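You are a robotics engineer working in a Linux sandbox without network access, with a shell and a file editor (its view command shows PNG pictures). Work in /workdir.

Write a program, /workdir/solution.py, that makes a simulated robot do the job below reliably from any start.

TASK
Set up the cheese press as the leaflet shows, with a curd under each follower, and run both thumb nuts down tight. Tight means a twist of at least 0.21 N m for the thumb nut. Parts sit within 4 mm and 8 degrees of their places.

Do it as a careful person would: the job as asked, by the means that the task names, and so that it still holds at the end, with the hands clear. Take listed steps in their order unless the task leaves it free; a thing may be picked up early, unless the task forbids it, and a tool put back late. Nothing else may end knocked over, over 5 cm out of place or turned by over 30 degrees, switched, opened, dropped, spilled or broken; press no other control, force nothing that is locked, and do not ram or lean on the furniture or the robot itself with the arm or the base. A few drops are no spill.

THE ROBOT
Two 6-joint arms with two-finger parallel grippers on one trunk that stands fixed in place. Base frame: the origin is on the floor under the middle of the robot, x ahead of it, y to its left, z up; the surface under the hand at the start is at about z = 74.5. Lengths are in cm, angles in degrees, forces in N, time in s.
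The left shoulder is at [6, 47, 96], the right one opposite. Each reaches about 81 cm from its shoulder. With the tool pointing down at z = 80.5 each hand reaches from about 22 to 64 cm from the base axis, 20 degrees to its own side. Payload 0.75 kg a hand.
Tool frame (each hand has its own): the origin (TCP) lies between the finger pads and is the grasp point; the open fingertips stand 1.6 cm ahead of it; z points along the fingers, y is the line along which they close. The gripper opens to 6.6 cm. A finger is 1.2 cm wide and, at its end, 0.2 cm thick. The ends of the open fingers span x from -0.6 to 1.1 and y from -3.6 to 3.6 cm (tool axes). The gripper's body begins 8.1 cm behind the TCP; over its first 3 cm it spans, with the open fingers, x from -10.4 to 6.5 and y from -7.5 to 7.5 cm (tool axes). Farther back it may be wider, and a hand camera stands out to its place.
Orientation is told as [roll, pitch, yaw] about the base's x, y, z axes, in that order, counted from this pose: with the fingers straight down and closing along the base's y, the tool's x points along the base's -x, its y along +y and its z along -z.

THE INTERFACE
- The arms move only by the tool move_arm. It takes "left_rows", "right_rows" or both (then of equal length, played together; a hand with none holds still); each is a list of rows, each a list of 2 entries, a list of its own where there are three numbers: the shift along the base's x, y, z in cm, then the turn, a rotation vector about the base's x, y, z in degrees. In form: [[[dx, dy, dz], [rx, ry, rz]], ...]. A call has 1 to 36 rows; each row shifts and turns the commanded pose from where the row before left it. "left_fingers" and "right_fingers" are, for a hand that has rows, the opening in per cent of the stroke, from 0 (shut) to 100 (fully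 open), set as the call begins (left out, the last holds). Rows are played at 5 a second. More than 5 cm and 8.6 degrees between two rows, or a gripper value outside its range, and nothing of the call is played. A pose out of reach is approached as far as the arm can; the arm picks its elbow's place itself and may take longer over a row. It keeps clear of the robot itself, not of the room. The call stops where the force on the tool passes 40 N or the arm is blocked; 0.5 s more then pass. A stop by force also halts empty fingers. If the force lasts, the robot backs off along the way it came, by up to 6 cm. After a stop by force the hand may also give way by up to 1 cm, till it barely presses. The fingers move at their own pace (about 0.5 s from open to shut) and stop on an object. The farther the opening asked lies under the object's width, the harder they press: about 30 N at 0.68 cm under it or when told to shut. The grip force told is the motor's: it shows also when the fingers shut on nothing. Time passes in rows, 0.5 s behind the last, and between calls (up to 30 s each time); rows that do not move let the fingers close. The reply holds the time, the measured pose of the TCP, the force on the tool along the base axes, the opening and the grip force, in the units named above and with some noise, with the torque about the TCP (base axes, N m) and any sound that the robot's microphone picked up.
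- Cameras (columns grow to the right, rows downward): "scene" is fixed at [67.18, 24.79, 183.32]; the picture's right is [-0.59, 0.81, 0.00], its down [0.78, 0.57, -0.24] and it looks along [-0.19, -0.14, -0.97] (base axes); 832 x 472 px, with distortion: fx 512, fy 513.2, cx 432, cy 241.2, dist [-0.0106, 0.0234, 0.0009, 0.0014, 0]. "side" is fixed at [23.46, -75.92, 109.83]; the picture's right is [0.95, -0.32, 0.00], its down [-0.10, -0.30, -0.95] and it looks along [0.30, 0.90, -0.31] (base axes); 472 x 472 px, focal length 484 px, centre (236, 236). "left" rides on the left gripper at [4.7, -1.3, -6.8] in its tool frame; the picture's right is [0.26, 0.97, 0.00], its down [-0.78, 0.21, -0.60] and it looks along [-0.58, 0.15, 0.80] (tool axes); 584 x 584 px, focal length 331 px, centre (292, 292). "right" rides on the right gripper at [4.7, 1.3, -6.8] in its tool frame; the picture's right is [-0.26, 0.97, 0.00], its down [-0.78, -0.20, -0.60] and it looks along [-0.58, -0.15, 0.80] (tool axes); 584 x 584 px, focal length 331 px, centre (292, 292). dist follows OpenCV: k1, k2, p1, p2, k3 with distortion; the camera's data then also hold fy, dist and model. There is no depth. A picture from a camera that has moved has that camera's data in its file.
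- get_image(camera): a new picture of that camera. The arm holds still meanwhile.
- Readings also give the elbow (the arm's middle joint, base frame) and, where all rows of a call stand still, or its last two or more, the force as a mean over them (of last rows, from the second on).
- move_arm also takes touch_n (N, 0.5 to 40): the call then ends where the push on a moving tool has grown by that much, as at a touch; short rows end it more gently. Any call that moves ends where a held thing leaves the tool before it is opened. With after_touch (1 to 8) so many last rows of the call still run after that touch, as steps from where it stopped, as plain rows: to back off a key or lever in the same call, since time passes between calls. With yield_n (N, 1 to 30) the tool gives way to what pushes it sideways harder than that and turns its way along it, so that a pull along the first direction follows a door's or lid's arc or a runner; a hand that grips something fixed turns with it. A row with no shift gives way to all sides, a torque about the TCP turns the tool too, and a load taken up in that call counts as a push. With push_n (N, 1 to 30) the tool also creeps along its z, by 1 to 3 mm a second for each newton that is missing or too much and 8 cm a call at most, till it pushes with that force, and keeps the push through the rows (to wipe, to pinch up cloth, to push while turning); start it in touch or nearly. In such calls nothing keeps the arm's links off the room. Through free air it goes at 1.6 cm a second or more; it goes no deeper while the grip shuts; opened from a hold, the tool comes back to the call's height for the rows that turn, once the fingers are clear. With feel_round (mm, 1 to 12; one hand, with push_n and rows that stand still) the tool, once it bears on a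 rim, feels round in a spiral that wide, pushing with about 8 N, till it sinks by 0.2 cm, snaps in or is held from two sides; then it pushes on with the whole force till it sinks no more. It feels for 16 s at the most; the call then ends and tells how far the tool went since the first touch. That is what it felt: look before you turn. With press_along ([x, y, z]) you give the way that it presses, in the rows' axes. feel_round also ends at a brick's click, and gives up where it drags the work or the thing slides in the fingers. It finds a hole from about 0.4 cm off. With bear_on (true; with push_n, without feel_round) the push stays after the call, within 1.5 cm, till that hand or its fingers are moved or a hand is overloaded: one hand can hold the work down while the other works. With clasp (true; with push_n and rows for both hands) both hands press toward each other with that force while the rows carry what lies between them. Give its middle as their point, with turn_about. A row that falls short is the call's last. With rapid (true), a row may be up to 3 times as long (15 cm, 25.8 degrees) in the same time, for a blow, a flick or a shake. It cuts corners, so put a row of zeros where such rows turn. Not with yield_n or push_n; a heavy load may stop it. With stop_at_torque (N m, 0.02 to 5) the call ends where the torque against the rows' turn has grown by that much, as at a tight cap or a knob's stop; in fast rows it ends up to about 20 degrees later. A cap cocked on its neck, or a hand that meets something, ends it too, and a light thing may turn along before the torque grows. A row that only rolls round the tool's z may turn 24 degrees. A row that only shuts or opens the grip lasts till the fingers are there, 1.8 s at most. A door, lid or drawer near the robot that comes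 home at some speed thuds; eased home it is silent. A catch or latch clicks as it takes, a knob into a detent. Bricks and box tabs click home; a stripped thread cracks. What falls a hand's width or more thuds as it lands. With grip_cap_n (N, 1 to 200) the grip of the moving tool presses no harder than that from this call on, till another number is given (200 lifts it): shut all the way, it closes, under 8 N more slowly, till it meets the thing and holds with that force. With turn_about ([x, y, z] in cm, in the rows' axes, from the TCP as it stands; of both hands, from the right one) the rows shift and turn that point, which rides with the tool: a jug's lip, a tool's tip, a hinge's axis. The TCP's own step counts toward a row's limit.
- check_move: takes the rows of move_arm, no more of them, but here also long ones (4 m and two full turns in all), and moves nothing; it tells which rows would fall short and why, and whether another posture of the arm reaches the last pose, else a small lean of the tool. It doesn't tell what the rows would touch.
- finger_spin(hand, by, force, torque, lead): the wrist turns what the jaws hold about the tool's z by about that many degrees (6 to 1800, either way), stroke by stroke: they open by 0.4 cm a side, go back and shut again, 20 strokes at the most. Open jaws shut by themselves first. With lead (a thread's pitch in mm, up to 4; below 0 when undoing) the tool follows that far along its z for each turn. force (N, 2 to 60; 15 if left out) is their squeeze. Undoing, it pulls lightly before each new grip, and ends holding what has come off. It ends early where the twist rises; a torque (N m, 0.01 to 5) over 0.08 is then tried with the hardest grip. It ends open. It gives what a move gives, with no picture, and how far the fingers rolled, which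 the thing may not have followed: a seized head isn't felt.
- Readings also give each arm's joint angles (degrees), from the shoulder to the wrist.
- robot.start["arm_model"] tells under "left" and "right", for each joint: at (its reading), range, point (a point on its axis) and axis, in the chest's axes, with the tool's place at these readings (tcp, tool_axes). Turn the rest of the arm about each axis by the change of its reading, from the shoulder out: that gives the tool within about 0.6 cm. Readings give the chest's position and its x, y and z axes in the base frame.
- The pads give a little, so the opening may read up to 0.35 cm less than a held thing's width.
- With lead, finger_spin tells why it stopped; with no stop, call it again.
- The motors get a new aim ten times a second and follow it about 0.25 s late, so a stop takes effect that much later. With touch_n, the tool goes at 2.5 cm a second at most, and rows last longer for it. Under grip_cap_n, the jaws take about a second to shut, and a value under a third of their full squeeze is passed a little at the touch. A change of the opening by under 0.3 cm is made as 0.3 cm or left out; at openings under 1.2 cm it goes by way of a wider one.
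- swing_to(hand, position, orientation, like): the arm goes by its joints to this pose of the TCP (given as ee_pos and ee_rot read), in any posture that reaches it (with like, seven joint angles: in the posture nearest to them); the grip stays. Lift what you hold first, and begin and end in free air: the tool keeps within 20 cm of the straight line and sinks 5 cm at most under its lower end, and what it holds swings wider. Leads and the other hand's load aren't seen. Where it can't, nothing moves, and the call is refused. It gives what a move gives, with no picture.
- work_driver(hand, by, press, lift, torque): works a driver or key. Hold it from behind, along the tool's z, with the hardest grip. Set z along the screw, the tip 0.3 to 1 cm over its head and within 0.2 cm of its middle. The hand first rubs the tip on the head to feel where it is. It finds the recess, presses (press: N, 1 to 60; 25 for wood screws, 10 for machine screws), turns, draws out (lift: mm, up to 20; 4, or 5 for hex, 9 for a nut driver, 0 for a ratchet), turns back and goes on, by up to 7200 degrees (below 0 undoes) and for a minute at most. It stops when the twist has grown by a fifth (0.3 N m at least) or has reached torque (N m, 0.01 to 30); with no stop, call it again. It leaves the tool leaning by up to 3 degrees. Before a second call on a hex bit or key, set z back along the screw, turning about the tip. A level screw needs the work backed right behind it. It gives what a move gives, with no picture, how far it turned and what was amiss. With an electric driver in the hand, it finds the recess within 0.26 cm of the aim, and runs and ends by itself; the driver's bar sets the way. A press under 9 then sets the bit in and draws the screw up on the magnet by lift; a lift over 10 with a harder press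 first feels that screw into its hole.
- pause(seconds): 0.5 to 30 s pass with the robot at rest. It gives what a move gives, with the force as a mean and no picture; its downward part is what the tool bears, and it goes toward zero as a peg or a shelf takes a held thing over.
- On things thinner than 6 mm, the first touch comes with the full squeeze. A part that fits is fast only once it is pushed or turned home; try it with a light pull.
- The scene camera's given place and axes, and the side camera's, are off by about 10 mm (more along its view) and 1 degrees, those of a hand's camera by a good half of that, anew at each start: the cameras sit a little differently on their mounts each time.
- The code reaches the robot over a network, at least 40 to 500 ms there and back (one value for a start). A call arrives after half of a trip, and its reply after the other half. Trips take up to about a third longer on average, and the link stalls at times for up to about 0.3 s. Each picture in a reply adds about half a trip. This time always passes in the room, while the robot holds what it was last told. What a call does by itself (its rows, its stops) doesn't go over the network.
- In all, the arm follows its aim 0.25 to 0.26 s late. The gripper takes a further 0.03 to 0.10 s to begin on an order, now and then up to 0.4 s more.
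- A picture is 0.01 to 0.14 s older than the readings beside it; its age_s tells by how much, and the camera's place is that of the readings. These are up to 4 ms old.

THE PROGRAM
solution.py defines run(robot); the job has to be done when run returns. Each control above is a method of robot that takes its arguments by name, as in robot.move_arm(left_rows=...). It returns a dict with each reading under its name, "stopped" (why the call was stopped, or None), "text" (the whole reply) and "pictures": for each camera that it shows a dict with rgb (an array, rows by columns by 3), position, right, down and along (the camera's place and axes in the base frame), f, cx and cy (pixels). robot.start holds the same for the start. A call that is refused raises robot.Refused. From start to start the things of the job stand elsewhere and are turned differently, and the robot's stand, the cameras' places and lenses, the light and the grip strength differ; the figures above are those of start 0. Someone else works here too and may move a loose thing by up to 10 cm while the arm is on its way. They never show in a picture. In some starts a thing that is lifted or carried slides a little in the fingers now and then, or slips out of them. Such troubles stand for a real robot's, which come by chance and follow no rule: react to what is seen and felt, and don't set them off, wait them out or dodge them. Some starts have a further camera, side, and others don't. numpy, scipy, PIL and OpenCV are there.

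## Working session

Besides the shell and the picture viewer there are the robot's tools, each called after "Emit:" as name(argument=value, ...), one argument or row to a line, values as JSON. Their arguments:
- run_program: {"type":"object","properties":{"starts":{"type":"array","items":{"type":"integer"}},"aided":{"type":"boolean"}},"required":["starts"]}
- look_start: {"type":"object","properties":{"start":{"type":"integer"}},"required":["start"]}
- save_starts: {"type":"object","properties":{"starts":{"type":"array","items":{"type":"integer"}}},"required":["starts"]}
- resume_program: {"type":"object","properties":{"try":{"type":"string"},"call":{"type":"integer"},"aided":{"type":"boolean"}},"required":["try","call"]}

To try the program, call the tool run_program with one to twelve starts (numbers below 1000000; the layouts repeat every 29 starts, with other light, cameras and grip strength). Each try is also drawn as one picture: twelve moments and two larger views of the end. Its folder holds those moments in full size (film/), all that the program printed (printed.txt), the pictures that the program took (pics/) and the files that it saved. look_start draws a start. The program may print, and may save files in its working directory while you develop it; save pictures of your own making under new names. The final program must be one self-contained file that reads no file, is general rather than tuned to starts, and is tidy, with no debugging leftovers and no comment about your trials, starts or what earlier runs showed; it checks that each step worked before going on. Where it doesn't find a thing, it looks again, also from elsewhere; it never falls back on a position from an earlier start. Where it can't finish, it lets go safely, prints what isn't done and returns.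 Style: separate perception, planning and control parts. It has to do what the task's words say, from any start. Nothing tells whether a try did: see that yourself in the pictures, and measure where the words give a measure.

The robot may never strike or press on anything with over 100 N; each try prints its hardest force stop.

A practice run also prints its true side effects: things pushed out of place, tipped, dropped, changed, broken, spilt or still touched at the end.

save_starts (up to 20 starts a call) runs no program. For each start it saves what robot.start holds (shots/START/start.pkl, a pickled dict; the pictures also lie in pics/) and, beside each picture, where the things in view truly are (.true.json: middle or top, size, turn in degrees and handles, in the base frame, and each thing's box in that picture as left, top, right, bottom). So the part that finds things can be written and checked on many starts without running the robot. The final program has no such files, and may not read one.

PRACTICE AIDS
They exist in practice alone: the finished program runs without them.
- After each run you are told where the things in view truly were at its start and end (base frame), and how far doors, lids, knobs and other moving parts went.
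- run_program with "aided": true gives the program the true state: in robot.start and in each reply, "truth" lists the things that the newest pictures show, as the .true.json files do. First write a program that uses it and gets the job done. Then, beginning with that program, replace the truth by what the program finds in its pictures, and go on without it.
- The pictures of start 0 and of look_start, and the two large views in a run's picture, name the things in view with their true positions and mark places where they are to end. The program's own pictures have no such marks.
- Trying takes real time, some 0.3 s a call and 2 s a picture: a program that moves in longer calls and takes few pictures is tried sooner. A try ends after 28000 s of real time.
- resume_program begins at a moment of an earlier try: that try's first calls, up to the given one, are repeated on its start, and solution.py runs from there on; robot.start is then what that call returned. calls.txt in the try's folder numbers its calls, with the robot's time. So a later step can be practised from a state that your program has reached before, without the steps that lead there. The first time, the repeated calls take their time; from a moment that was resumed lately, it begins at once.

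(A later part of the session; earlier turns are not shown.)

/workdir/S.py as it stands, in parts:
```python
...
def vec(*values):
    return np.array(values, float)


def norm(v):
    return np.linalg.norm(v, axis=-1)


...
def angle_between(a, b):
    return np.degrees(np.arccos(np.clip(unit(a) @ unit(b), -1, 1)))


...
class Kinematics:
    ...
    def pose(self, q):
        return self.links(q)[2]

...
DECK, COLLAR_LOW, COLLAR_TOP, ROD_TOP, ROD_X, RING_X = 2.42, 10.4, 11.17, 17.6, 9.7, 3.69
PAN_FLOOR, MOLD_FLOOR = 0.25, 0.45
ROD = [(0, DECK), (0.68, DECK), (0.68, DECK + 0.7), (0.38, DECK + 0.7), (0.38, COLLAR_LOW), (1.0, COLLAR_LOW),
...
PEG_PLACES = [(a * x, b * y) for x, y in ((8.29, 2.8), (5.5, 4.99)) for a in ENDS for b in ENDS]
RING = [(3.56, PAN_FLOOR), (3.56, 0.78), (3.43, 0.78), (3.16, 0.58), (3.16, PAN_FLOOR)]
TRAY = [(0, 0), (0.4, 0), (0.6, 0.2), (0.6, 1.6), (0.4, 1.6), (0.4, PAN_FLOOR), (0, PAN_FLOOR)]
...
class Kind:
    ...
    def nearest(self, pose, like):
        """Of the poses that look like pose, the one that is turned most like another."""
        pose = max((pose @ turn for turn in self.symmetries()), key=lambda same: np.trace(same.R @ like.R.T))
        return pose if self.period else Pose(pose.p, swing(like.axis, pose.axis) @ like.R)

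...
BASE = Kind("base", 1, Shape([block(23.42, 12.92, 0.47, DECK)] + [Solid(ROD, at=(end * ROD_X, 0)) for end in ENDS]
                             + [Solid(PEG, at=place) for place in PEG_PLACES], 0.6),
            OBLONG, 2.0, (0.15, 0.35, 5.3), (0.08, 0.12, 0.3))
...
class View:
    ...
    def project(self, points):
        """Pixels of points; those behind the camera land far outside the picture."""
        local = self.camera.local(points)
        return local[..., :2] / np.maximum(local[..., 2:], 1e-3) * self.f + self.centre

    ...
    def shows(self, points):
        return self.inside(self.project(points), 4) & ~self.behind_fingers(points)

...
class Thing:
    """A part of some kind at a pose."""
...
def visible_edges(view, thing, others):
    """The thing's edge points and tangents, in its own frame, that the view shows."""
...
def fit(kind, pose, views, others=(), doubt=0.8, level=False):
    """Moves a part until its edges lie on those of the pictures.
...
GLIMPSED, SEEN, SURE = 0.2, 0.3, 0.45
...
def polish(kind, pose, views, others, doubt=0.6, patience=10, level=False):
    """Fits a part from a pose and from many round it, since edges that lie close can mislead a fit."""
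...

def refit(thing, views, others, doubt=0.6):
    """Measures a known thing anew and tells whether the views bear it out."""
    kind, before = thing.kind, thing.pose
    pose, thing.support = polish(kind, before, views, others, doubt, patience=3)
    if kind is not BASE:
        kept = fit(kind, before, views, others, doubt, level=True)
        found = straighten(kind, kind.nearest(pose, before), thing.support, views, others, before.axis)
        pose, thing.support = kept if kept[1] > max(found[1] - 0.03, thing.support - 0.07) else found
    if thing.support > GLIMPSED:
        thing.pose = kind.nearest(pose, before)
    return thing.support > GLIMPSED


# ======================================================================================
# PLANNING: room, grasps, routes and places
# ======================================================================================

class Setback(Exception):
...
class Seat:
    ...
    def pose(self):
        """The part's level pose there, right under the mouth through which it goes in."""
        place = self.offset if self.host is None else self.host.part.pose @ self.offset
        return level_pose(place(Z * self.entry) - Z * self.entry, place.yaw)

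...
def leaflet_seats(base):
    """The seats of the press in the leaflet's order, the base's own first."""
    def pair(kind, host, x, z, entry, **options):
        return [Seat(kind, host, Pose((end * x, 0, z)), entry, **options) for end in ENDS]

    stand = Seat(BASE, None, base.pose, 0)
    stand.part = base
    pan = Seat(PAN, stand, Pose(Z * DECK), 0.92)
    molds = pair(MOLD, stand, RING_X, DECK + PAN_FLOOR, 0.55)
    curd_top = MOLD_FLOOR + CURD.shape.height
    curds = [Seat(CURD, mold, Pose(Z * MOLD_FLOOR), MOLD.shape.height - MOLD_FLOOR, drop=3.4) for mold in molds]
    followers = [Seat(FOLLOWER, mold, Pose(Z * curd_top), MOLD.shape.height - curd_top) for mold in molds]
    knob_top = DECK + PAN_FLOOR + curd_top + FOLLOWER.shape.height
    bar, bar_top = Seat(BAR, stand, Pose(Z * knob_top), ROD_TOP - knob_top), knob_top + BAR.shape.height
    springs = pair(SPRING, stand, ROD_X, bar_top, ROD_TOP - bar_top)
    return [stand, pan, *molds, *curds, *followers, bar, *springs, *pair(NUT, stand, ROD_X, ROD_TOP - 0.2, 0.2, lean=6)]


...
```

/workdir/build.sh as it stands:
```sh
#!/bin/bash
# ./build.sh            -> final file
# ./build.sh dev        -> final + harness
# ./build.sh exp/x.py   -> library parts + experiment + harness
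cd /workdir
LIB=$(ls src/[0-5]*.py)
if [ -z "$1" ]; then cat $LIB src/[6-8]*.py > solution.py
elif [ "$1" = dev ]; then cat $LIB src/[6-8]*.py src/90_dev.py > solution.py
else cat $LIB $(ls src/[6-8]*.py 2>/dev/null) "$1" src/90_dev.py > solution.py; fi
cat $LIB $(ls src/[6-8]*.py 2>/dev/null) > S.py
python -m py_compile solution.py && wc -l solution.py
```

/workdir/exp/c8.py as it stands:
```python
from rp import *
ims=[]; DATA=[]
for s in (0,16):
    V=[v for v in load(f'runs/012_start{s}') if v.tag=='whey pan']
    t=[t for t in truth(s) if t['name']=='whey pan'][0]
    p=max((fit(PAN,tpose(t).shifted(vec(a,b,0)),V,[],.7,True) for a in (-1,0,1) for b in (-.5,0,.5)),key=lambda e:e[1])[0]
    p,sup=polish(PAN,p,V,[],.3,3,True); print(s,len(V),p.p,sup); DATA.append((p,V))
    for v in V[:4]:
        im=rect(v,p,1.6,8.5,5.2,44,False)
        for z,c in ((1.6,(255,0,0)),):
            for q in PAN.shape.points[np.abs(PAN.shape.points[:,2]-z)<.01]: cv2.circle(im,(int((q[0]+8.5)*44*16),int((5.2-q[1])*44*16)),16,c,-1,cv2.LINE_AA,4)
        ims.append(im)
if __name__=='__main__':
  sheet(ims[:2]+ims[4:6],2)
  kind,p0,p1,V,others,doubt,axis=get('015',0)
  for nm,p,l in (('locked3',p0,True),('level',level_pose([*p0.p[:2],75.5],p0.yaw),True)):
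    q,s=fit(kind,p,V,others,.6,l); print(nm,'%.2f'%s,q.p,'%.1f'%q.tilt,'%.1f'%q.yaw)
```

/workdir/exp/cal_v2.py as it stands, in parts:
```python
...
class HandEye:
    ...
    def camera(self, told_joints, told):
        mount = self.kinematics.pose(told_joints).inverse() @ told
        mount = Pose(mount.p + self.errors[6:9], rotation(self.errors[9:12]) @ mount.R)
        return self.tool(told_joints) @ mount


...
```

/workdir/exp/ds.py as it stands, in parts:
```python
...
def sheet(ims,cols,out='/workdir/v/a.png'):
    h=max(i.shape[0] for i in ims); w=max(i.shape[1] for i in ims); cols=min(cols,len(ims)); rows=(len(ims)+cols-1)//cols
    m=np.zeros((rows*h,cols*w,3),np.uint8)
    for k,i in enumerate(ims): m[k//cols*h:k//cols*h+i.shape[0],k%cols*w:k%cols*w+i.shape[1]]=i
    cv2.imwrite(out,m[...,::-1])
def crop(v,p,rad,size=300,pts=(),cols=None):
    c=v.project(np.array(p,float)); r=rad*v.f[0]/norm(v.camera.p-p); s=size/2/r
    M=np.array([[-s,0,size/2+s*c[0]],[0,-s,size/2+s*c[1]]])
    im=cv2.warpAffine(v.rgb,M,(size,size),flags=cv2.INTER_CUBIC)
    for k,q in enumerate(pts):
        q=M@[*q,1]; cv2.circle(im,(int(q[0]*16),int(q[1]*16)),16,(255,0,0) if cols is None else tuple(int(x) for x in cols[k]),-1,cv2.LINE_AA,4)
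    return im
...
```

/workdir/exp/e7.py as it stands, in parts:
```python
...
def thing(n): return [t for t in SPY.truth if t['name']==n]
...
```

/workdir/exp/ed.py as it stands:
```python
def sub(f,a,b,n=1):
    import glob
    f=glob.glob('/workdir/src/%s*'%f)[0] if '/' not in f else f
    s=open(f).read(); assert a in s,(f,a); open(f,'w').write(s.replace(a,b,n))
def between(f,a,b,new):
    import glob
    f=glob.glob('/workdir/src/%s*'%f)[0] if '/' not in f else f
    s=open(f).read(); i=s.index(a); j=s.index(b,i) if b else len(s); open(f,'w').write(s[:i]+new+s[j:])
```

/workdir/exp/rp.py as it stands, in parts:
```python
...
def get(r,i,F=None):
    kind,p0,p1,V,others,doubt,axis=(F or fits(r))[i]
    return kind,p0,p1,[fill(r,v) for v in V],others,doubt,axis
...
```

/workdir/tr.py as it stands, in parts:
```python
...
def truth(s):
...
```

View /workdir/v/a.png

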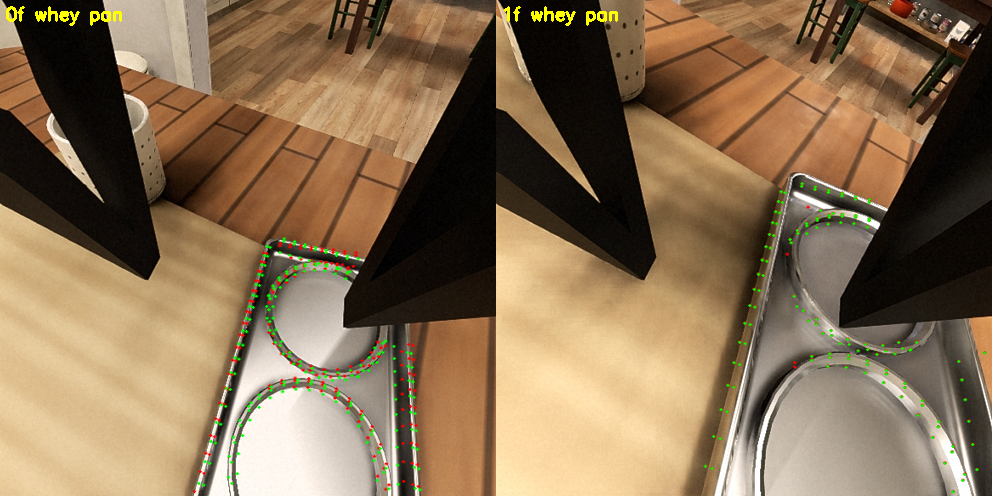

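```bash
cd /workdir && export OMP_NUM_THREADS=1; PYTHONPATH=exp python - <<'E'
from ed import *
sub('10',"RING = [(3.56, PAN_FLOOR), (3.56, 0.78), (3.43, 0.78), (3.16, 0.58), (3.16, PAN_FLOOR)]","RING = [(3.54, PAN_FLOOR), (3.54, 1.2), (3.34, 1.2), (3.14, 1.0), (3.14, PAN_FLOOR)]")
sub('10',"PAN_FLOOR, MOLD_FLOOR = 0.25, 0.45","PAN_FLOOR, MOLD_FLOOR = 0.58, 0.45")
between('30',"def refit(",None,'''def refit(thing, views, others, doubt=0.6):
    """Measures a known thing anew and tells whether the views bear it out.

    Few views tell little of a tilt, so a new one has to fit the better the more it differs.
    """
    def score(entry):
        return entry[1] - min(0.012 * angle_between(kind.nearest(entry[0], before).axis, before.axis), 0.2)

    kind, before = thing.kind, thing.pose
    fits = [polish(kind, before, views, others, doubt, patience=3, level=kind is not BASE)]
    if kind is not BASE:
        fits += [fit(kind, fits[0][0], views, others, 0.3), polish(kind, before, views, others, doubt, patience=3)]
    pose, thing.support = max(fits, key=score)
    if thing.support > GLIMPSED:
        thing.pose = kind.nearest(pose, before)
    return thing.support > GLIMPSED
''')
E
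./build.sh dev; python exp/c8.py; python - <<'E'
import sys; sys.path.insert(0,'exp')
from rp import *
for r,i in (('015',0),('013',6),('015',1)):
    kind,p0,p1,V,others,doubt,axis=get(r,i)
    if i==1: p0=get(r,0)[1]
    t=Thing(kind,p0); t0=time.time(); refit(t,V,others,doubt); print(r,p0.p,'%.1f'%p0.tilt,t.pose.p,'%.1f %.2f'%(t.pose.tilt,t.support),time.time()-t0)
    print('  free',[(p.p,round(p.tilt,1),round(s,2)) for p,s in [polish(kind,p0,V,others,doubt,3)]])
print([t for t in truth(0) if t['name']=='whey pan'])
E
```

```text
1830 solution.py
0 6 [65.66 45.88 75.6 ] 0.5367798702583425
16 6 [61.58 39.89 75.46] 0.5647251981790383
locked3 0.56 [65.51 45.88 75.43] 2.7 103.5
level 0.61 [65.57 45.91 75.4 ] 0.0 103.6
015 [65.62 45.88 75.42] 2.7 [65.5  45.93 75.21] 2.7 0.58 0.33449745178222656
  free [(array([65.56, 45.9 , 75.42]), np.float64(0.4), np.float64(0.61))]
013 [65.67 46.11 75.05] 10.5 [65.65 45.99 75.24] 5.7 0.51 0.5988113880157471
  free [(array([65.65, 45.99, 75.24]), np.float64(5.6), np.float64(0.51))]
015 [65.62 45.88 75.42] 2.7 [65.54 45.91 75.38] 0.8 0.57 0.5983865261077881
  free [(array([65.54, 45.91, 75.38]), np.float64(0.8), np.float64(0.57))]
[{'name': 'whey pan', 'centre': [66.7, 45.7, 76.3], 'size': [15.6, 9.0, 1.6], 'yaw': 103.0, 'tilt': 0, 'foot_top_z': [75.5, 77.1], 'box': [468, 405, 558, 482]}]
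```

```bash
cd /workdir && export OMP_NUM_THREADS=1; PYTHONPATH=exp python - <<'E'
from ed import *
sub('30',"""        return entry[1] - min(0.012 * angle_between(kind.nearest(entry[0], before).axis, before.axis), 0.2)
""","""        found = kind.nearest(entry[0], before)
        return entry[1] - min(0.012 * angle_between(found.axis, before.axis), 0.012 * found.tilt, 0.2)
""")
sub('30',"Few views tell little of a tilt, so a new one has to fit the better the more it differs.","Few views tell little of a tilt, so one that is new and not level has to fit the better for it.")
sub('40',"DECK + PAN_FLOOR, 0.55)","DECK + PAN_FLOOR, 0.62)")
E
./build.sh dev; cat resume.txt
```

```text
1831 solution.py
013_start0
```

Emit:
resume_program(
  try="013_start0",
  call=72,
  aided=true,
)

```text
start 0: the program ran to its end; ended at 419 s after 126 calls; force stops 0; side effects: cp mold2 is still touched; picture: runs/016_start0/film.png
truly, at the start (base frame, cm): cheese press base middle [44.9, 11.2, 83.3], turned 101.0 degrees; whey pan middle [66.7, 45.7, 76.3], turned 103.0 degrees; cheese mold middle [47.8, 52.1, 78.5], turned -107.0 degrees; cheese curd middle [54.2, -10.2, 77.5], turned -85.0 degrees; follower middle [36.8, -17.6, 77.3], turned 173.0 degrees; cheese mold middle [60.1, 28.6, 78.5], turned -52.0 degrees; cheese curd middle [55.0, -19.2, 77.5], turned -85.0 degrees; follower middle [41.3, -8.2, 77.7], turned -61.0 degrees; press bar middle [63.2, -17.9, 77.1], turned -85.0 degrees; press spring middle [48.5, 31.5, 77.0], turned 86.0 degrees; press spring middle [42.7, 27.6, 77.0], turned -178.0 degrees; thumb nut middle [57.5, -26.4, 76.3], turned 131.0 degrees; thumb nut middle [41.6, -28.9, 76.3], turned 155.0 degrees; second cheese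 press parts board middle [53.0, -18.8, 75.4], turned -85.0 degrees
truly, at the end (base frame, cm): cheese press base middle [29.2, -0.1, 83.3], turned 91.0 degrees; whey pan middle [29.1, -0.1, 77.8], turned -89.0 degrees; cheese mold middle [29.1, -3.9, 80.4], turned -121.0 degrees; cheese curd middle [54.2, -10.2, 77.5], turned -85.0 degrees; follower middle [36.8, -17.6, 77.3], turned 173.0 degrees; cheese mold middle [29.0, 3.5, 84.1], turned 131.0 degrees; cheese curd middle [55.0, -19.2, 77.5], turned -85.0 degrees; follower middle [41.3, -8.2, 77.7], turned -61.0 degrees; press bar middle [63.2, -17.9, 77.1], turned -85.0 degrees; press spring middle [48.5, 31.5, 77.0], turned 86.0 degrees; press spring middle [42.7, 27.6, 77.0], turned -178.0 degrees; thumb nut middle [57.5, -26.4, 76.3], turned 131.0 degrees; thumb nut middle [41.6, -28.9, 76.3], turned 155.0 degrees; second cheese press parts board middle [53.0, -18.8, 75.4], turned -85.0 degrees; first cheese press parts board middle [53.5, 39.0, 75.6], turned -90.0 degrees
<run_path>.Setback: the base is not where it was
```

```bash
cd /workdir && cat runs/016_start0/dev.txt
```

```text
resumed /workdir/runs/013_start0/ck_72.pkl
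checkpoint 0 time 166.1 cpu 1
    play [1 172s] right rows 19 free True at [ 33.18 -47.11 101.48] off [ 0.18 -0.11  0.48] F [0.2, 0.5, -1.8]
[1 172s] REACH left whey pan lean 5 roll -5 p [0.3  4.46 2.1 ] cost 0.2 tool tilt 2
    play [3 180s] left rows 28 free True at [61.27 45.45 85.04] off [0.22 0.34 0.32] F [6.0, -0.6, 1.7]
    fit#0 whey pan  n1 sup 0.62 moved [-0.11 -0.01  0.01] turned [ 0.2 -2.4  0.1] tilt 0.6 at [65.55 45.88 76.22]
    fit#1 whey pan  n2 sup 0.57 moved [-0.    0.01 -0.02] turned [0.3 0.  0. ] tilt 0.4 at [65.55 45.89 76.2 ]
    settle left: 2 calls, miss 0.19 -> 0.06 off [ 0.04  0.03 -0.04] rot [-0.2  0.2 -0.2]
    play [11 192s] left rows 5 free False at [61.05 45.22 77.45] off [-0.1   0.09 -0.02] F [-1.9, -0.6, 0.5]
    width [(0.23, 29.7)]
    play [13 196s] left rows 5 free True at [60.7  45.3  78.44] off [-0.35  0.09 -1.01] F [3.2, -0.1, -4.9]
    fit#2 whey pan  n1 sup 0.41 moved [-0.04 -0.14  0.37] turned [ 0.2 -0.3  0.4] tilt 1.3 at [65.01 45.9  77.49]
[14 196s] PUT whey pan lean 5 roll -5 p [0.55 4.36 1.69] to [48.  16.  74.5] RELAY cost 5.6
    fit#3 whey pan  n1 sup 0.49 moved [ 0.   -0.    0.01] turned [-1.8  1.2  0.3] tilt 1.9 at [47.99 16.14 79.02]
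    play [18 212s] left rows 8 free False at [48.83 20.3  77.02] off [ 0.28 -0.03  0.67] F [2.3, -1.4, -0.9]
    fit#4 whey pan  n1 sup 0.68 moved [ 0.44 -0.15 -0.07] turned [ 0.  -0.  -0.1] tilt 0.0 at [48.44 15.85 75.23]
    PUT off [ 0.44 -0.15 -0.07] tilt 0.0
checkpoint 22 time 217.4 cpu 7
[22 217s] REACH left whey pan lean 5 roll -5 p [0.3  4.46 2.1 ] cost 0.2 tool tilt 5
    play [24 223s] left rows 2 free True at [48.83 20.87 84.08] off [ 0.09 -0.06  0.58] F [-2.8, 0.9, 0.1]
    fit#5 whey pan  n1 sup 0.70 moved [-0.03  0.03 -0.01] turned [ 0. -0. -0.] tilt 0.0 at [48.41 15.88 75.22]
    fit#6 whey pan  n2 sup 0.68 moved [-0.  0.  0.] turned [ 0.  -0.   0.1] tilt 0.0 at [48.41 15.88 75.22]
    settle left: 0 calls, miss 0.05 -> 0.05 off [ 0.02 -0.05  0.03] rot [-0.1  0.1  0.4]
    play [30 232s] left rows 5 free False at [48.64 20.44 76.4 ] off [-0.07  0.09 -0.06] F [-7.7, 3.5, 0.9]
    width [(0.23, 29.7)]
    play [32 235s] left rows 5 free True at [48.56 20.6  77.73] off [-0.12  0.19 -0.71] F [-2.1, 2.1, -4.9]
    fit#7 whey pan  n1 sup 0.47 moved [-0.04  0.28  0.38] turned [ 0.  -0.   3.5] tilt 0.7 at [48.25 16.44 76.88]
[33 235s] PUT whey pan lean 5 roll -5 p [0.56 4.15 1.65] to [46.  14.  74.5] RELAY cost 5.6
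    fit#8 whey pan  n1 sup 0.47 moved [-0.02 -0.08 -0.12] turned [-1.3  2.4 -0.7] tilt 2.8 at [46.03 13.92 78.69]
    play [36 246s] left rows 7 free False at [49.79 15.73 76.52] off [-0.04  0.05  0.05] F [-4.9, 4.4, -1.5]
    fit#9 whey pan  n1 sup 0.67 moved [-0.25 -0.08 -0.09] turned [ 0.   0.  -2.8] tilt 0.0 at [45.75 13.92 75.21]
    PUT off [ 0.06  0.26 -0.09] tilt 0.0
checkpoint 40 time 252.1 cpu 14
[40 252s] REACH left whey pan lean 5 roll -5 p [0.3  4.46 2.1 ] cost 0.2 tool tilt 5
    fit#10 whey pan  n1 sup 0.69 moved [ 0.   -0.02 -0.03] turned [ 0.  0. -0.] tilt 0.0 at [45.75 13.89 75.18]
    fit#11 whey pan  n2 sup 0.66 moved [-0.01  0.    0.01] turned [0. 0. 0.] tilt 0.0 at [45.74 13.9  75.19]
    settle left: 1 calls, miss 0.25 -> 0.13 off [ 0.01  0.14 -0.  ] rot [ 0.4  0.6 -0.2]
    play [49 268s] left rows 5 free False at [49.75 15.57 76.4 ] off [-0.09 -0.1  -0.04] F [-10.3, 6.4, 0.1]
    width [(0.23, 30.5)]
    play [51 271s] left rows 5 free True at [49.76 15.85 77.89] off [-0.08  0.2  -0.56] F [0.2, -0.2, -5.3]
    fit#12 whey pan  n1 sup 0.41 moved [0.19 0.2  0.46] turned [ 0.  -0.   3.2] tilt 0.5 at [45.76 14.25 77.13]
[52 271s] PUT whey pan lean 5 roll -5 p [0.64 4.17 1.61] to [46.  14.  74.5] RELAY cost 5.6
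    play [53 276s] left rows 2 free True at [49.75 15.61 79.12] off [-0.18  0.08 -0.49] F [12.8, -8.4, -4.5]
    fit#13 whey pan  n1 sup 0.42 moved [-0.1  -0.05 -0.05] turned [ 1.  -0.5 -1.7] tilt 1.1 at [45.61 14.01 78.26]
    play [55 279s] left rows 6 free False at [50.2  15.61 76.84] off [ 0.22 -0.11  0.47] F [0.7, -1.4, -1.3]
    play [57 283s] left rows 8 free True at [50.87 16.14 84.18] off [0.2  0.03 0.56] F [12.4, -8.6, -1.9]
    fit#14 whey pan  n1 sup 0.69 moved [ 0.11 -0.3  -0.08] turned [ 0.   0.1 -0.8] tilt 0.1 at [46.11 13.7  75.22]
    PUT off [-0.31  0.06 -0.08] tilt 0.1
checkpoint 59 time 284.7 cpu 20
[59 285s] REACH left whey pan lean 5 roll 5 p [-0.3   4.46  2.1 ] cost 0.2 tool tilt 5
    fit#15 whey pan  n1 sup 0.60 moved [-0.05  0.01  0.03] turned [ 0.  -0.   0.1] tilt 0.1 at [46.05 13.71 75.25]
    fit#16 whey pan  n2 sup 0.57 moved [-0.02 -0.    0.01] turned [ 0. -0.  0.] tilt 0.1 at [46.04 13.71 75.26]
    settle left: 1 calls, miss 0.15 -> 0.05 off [0.05 0.02 0.06] rot [ 0.4 -0.2 -0.2]
    play [68 302s] left rows 5 free False at [42.17 11.25 76.52] off [-0.13 -0.02  0.01] F [-6.4, 6.3, 0.3]
    width [(0.23, 29.7)]
    fit#17 whey pan  n1 sup 0.50 moved [-0.08  0.    0.26] turned [ 1.2 -2.9 -0.2] tilt 2.7 at [45.53 13.58 77.12]
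[71 305s] PUT whey pan lean 2 roll 2 p [-0.35  4.32  2.06] to [28.23  0.02 76.84]  cost 0.8
    fit#18 whey pan  n1 sup 0.51 moved [ 0.08 -0.03 -0.04] turned [-0.3 -1.1  0.5] tilt 1.3 at [28.08  0.03 81.69]
    fit#19 base      n1 sup 0.38 moved [-0.09  0.05 -0.11] turned [ 0.1 -0.3  0.3] tilt 0.6 at [28.13  0.05 83.12]
    fit#20 whey pan  n1 sup 0.54 moved [-0.01  0.01  0.02] turned [0.4 0.1 0.1] tilt 0.6 at [27.83  0.2  79.23]
    fit#21 base      n2 sup 0.45 moved [ 0.01 -0.02 -0.03] turned [0.2 0.2 0. ] tilt 0.5 at [28.14  0.03 83.09]
    settle left: 0 calls, miss 0.03 -> 0.03 off [ 0.01 -0.    0.07] rot [-0.2 -0.   0. ]
    play [77 320s] left rows 4 free False at [23.79 -0.18 79.17] off [ 0.07 -0.14  0.2 ] F [2.2, -4.4, -1.2]
    play [78 322s] left rows 2 free False at [23.78 -0.35 79.19] off [-0.02 -0.04  0.33] F [-0.1, 2.6, 0.4]
    fit#22 base      n1 sup 0.55 moved [-0.01 -0.09  0.11] turned [-0.2  0.1 -0.2] tilt 0.3 at [28.13 -0.06 83.2 ]
    fit#23 whey pan  n1 sup 0.64 moved [-0.09 -0.15  0.21] turned [ 0.3  0.2 -0.1] tilt 0.4 at [28.08 -0.08 77.72]
    PUT off [-0.04  0.08  0.1 ] tilt 0.4
checkpoint 82 time 327.6 cpu 26
[82 328s] REACH left mold lean 0 roll 0 p [-0.3   2.95  5.9 ] cost 0.0 tool tilt 0
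    play [84 336s] left rows 25 free True at [44.13 52.27 88.88] off [0.37 0.41 0.49] F [1.4, 1.0, -0.3]
    fit#24 mold      n1 sup 0.71 moved [-0.05 -0.03 -0.04] turned [ 0.1  0.1 -0. ] tilt 0.2 at [46.62 52.2  78.45]
    fit#25 mold      n2 sup 0.67 moved [-0.01  0.    0.  ] turned [-0.1  0.1  0. ] tilt 0.3 at [46.61 52.2  78.45]
    settle left: 0 calls, miss 0.13 -> 0.13 off [ 0.1  -0.05 -0.09] rot [ 0.   0.1 -0. ]
    play [90 344s] left rows 5 free False at [43.73 51.78 81.17] off [ 0.05 -0.04 -0.15] F [1.8, 1.0, -1.3]
    play [91 346s] left rows 1 free False at [43.76 51.79 81.44] off [ 0.09 -0.03  0.07] F [5.4, 1.8, -0.8]
    width [(0.23, 18.0)]
    fit#26 mold      n1 sup 0.51 moved [-0.01  0.06  0.03] turned [-0.1 -1.   0. ] tilt 0.9 at [46.76 52.25 80.75]
[94 350s] PUT mold lean 1 roll -1 p [-0.33  2.89  5.98] to [28.16 -3.77 77.15]  cost 0.4
    play [96 360s] left rows 36 free True at [25.07 -3.25 86.15] off [-0.2   0.16 -0.53] F [-0.3, 1.1, -0.4]
    fit#27 mold      n1 sup 0.56 moved [ 0.02 -0.01 -0.02] turned [0.1 0.5 0. ] tilt 0.5 at [27.86 -3.63 83.18]
    fit#28 base      n1 sup 0.29 moved [ 0.23 -0.21 -0.17] turned [ 0.5  1.2 -1.2] tilt 1.3 at [28.36 -0.27 83.03]
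    fit#29 whey pan  n1 sup 0.65 moved [-0.13  0.2   0.25] turned [-0.   0.4  1.1] tilt 2.0 at [28.06 -0.05 77.8 ]
    play [98 362s] left rows 3 free True at [25.2  -2.99 83.89] off [-0.01  0.36 -0.74] F [-3.4, 8.0, -0.9]
    fit#30 mold      n1 sup 0.50 moved [-0.   -0.    0.01] turned [ 0. -0. -0.] tilt 0.2 at [27.96 -3.42 80.95]
    fit#31 base      n2 sup 0.27 moved [0.03 0.52 0.07] turned [-0.6  0.8  1.3] tilt 1.8 at [28.39  0.24 83.1 ]
    fit#32 whey pan  n2 sup 0.64 moved [ 0.03 -0.46 -0.  ] turned [-0.2 -0.  -1.2] tilt 2.6 at [28.04 -0.06 77.87]
    settle left: 5 calls, miss 0.10 -> 0.02 off [-0.01  0.03 -0.06] rot [ 0.3  0.2 -0.3]
    play [106 376s] left rows 4 free False at [25.2  -3.33 83.59] off [ 0.03 -0.08  0.3 ] F [3.0, -6.4, 1.8]
    play [107 377s] left rows 2 free False at [25.22 -3.39 83.22] off [ 0.01 -0.02 -0.06] F [3.0, -7.8, 2.0]
    fit#33 base      n1 sup 0.53 moved [-0.23 -0.36  0.  ] turned [ 0.3 -2.  -0.1] tilt 0.5 at [28.16 -0.11 83.1 ]
    fit#34 whey pan  n1 sup 0.66 moved [ 0.06  0.32 -0.16] turned [ 0.  -0.  -0.2] tilt 0.6 at [28.06 -0.06 77.7 ]
    fit#35 mold      n1 sup 0.61 moved [-0.03 -0.11 -0.11] turned [ 0. -0. -0.] tilt 0.0 at [28.1  -3.86 80.22]
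    PUT off [-0.1   0.03  0.08] tilt 0.0
checkpoint 111 time 382.4 cpu 31
[111 382s] REACH left mold lean 0 roll 0 p [-0.3   2.95  5.9 ] cost 0.0 tool tilt 0
    play [113 390s] left rows 17 free True at [56.83 29.83 89.75] off [ 0.38 -0.25  1.38] F [-8.4, 2.2, 0.5]
    fit#36 mold      n1 sup 0.72 moved [-0.06 -0.03 -0.06] turned [-0.  -0.2 -0. ] tilt 0.1 at [58.99 28.73 78.4 ]
    play [115 392s] left rows 5 free True at [56.26 30.02 83.78] off [-0.09 -0.04 -0.52] F [-9.1, 2.5, -0.2]
    fit#37 mold      n2 sup 0.64 moved [-0.03 -0.   -0.02] turned [-0.  0.  0.] tilt 0.1 at [58.97 28.73 78.38]
    settle left: 0 calls, miss 0.08 -> 0.08 off [-0.01 -0.   -0.2 ] rot [ 0.   0.4 -0.3]
    play [119 398s] left rows 5 free False at [56.15 30.15 81.02] off [-0.17  0.09 -0.22] F [-7.2, 2.9, -0.3]
    play [120 399s] left rows 1 free False at [56.37 30.02 81.  ] off [ 0.05 -0.08 -0.28] F [8.3, -2.9, -2.6]
    width [(0.27, 18.1)]
    play [122 404s] left rows 5 free True at [56.03 30.06 82.3 ] off [-0.16 -0.01 -0.73] F [9.5, -3.4, -2.6]
    fit#38 mold      n1 sup 0.50 moved [-0.01  0.02  0.09] turned [ 0.1 -0.4 -0. ] tilt 0.7 at [58.54 28.81 79.75]
[123 404s] PUT mold lean 0 roll -0 p [-0.36  2.92  5.57] to [27.98  3.63 77.17]  cost 0.8
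    fit#39 mold      n1 sup 0.54 moved [-0.  0.  0.] turned [-0.1 -0.2  0. ] tilt 0.6 at [27.95  3.55 83.99]
    fit#40 base      n1 sup 0.11 moved [0. 0. 0.] turned [0. 0. 0.] tilt 0.5 at [28.16 -0.11 83.1 ] FAILED
Traceback (most recent call last):
  File "solution.py", line 1827, in run
  File "solution.py", line 1823, in <lambda>
  File "solution.py", line 1731, in do
  File "solution.py", line 1725, in next_step
  File "solution.py", line 1716, in fill
  File "solution.py", line 1612, in put
  File "solution.py", line 1557, in measure_seat
  File "solution.py", line 1543, in measure
<run_path>.Setback: the base is not where it was
real s 312 cpu 33 sim 418.4 pics 31
```

View /workdir/runs/016_start0/film.png

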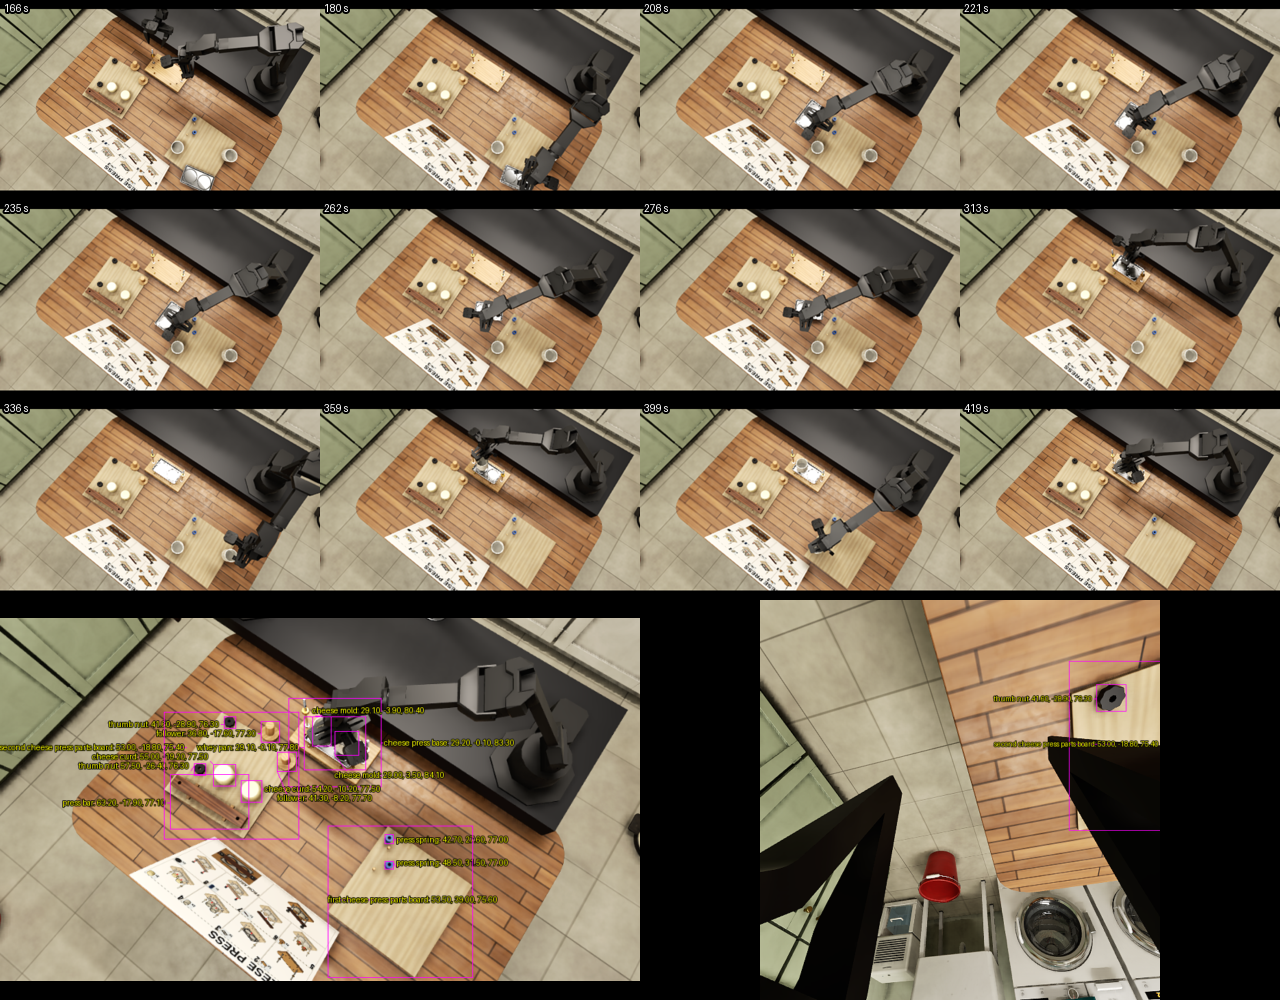

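```bash
cd /workdir && export OMP_NUM_THREADS=1; python exp/rp.py 016_start0 7f 12f 17f 28f 33f 40f
```

```text
(no output)
```

View /workdir/v/a.png

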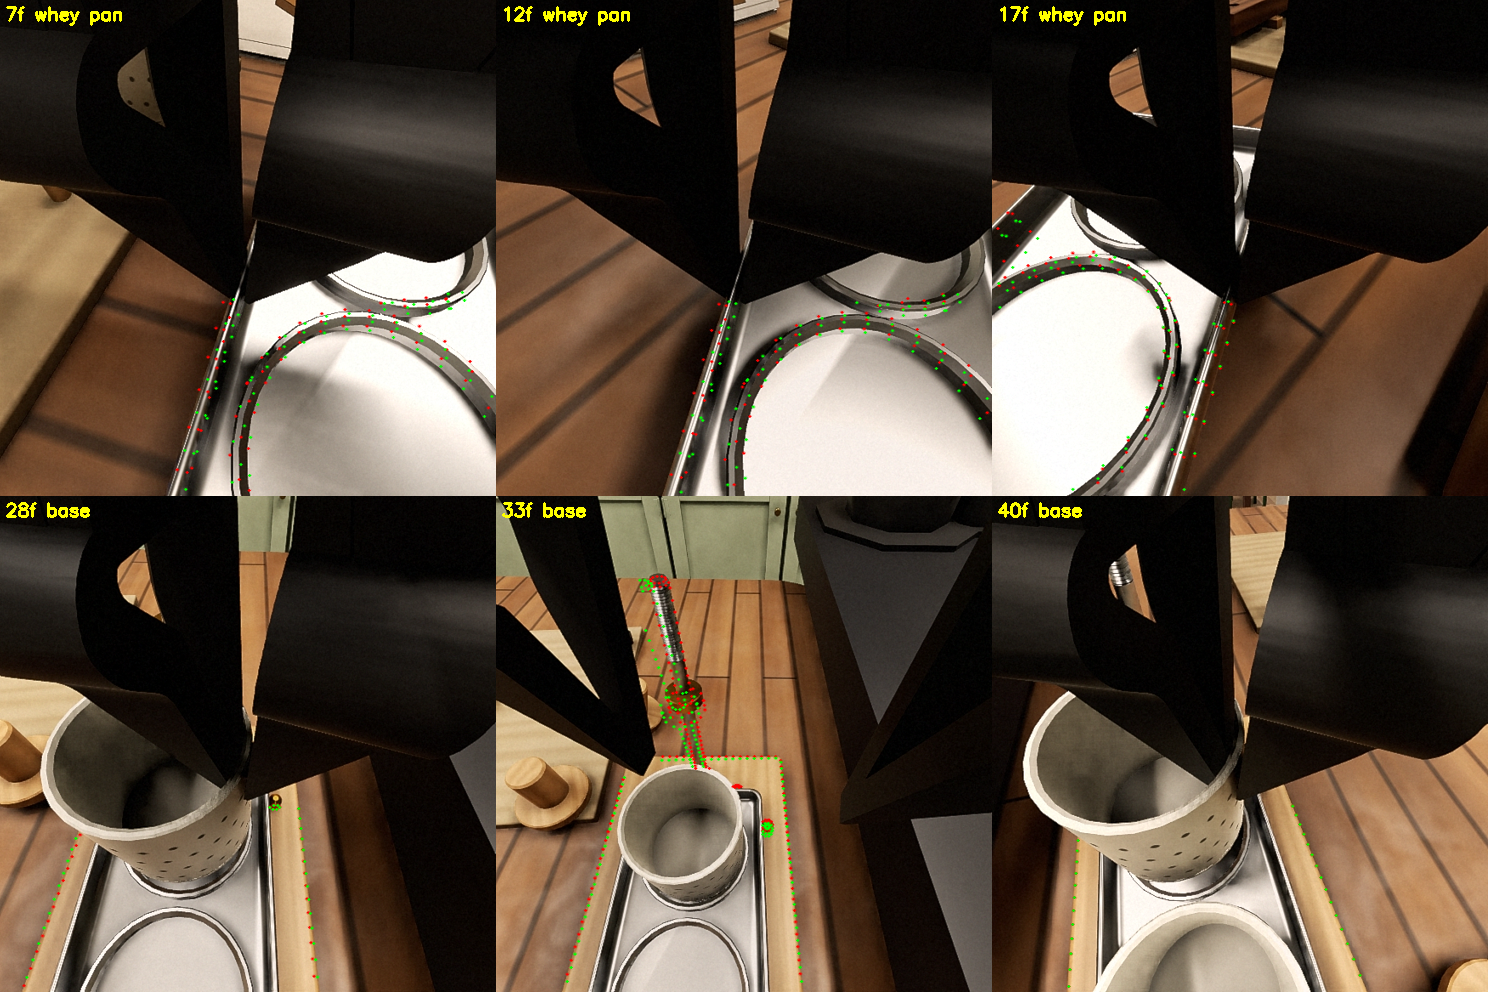

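```bash
cd /workdir && export OMP_NUM_THREADS=1; cat > exp/d1.py <<'E'
from rp import *
F=fits('016'); ims=[]
for i,pt in ((6,(3.7,0,.6)),(11,(0,4,1)),(16,(-3.7,0,.6)),(23,(0,0,.6))):
    kind,p0,p1,V,others,doubt,axis=get('016',i,F); v=V[-1]
    c=max((p1(vec(*pt)*s) for s in ((1,1,1),(-1,1,1),(1,-1,1),(-1,-1,1))),key=lambda q:v.shows(q[None])[0]/norm(q-v.camera.p))
    px=v.project(p1(visible_edges(v,Thing(kind,p1),others)[0]))
    ims.append(crop(v,c,4.2,620,px))
sheet(ims,2)
E
python exp/d1.py
```

```text
(no output)
```

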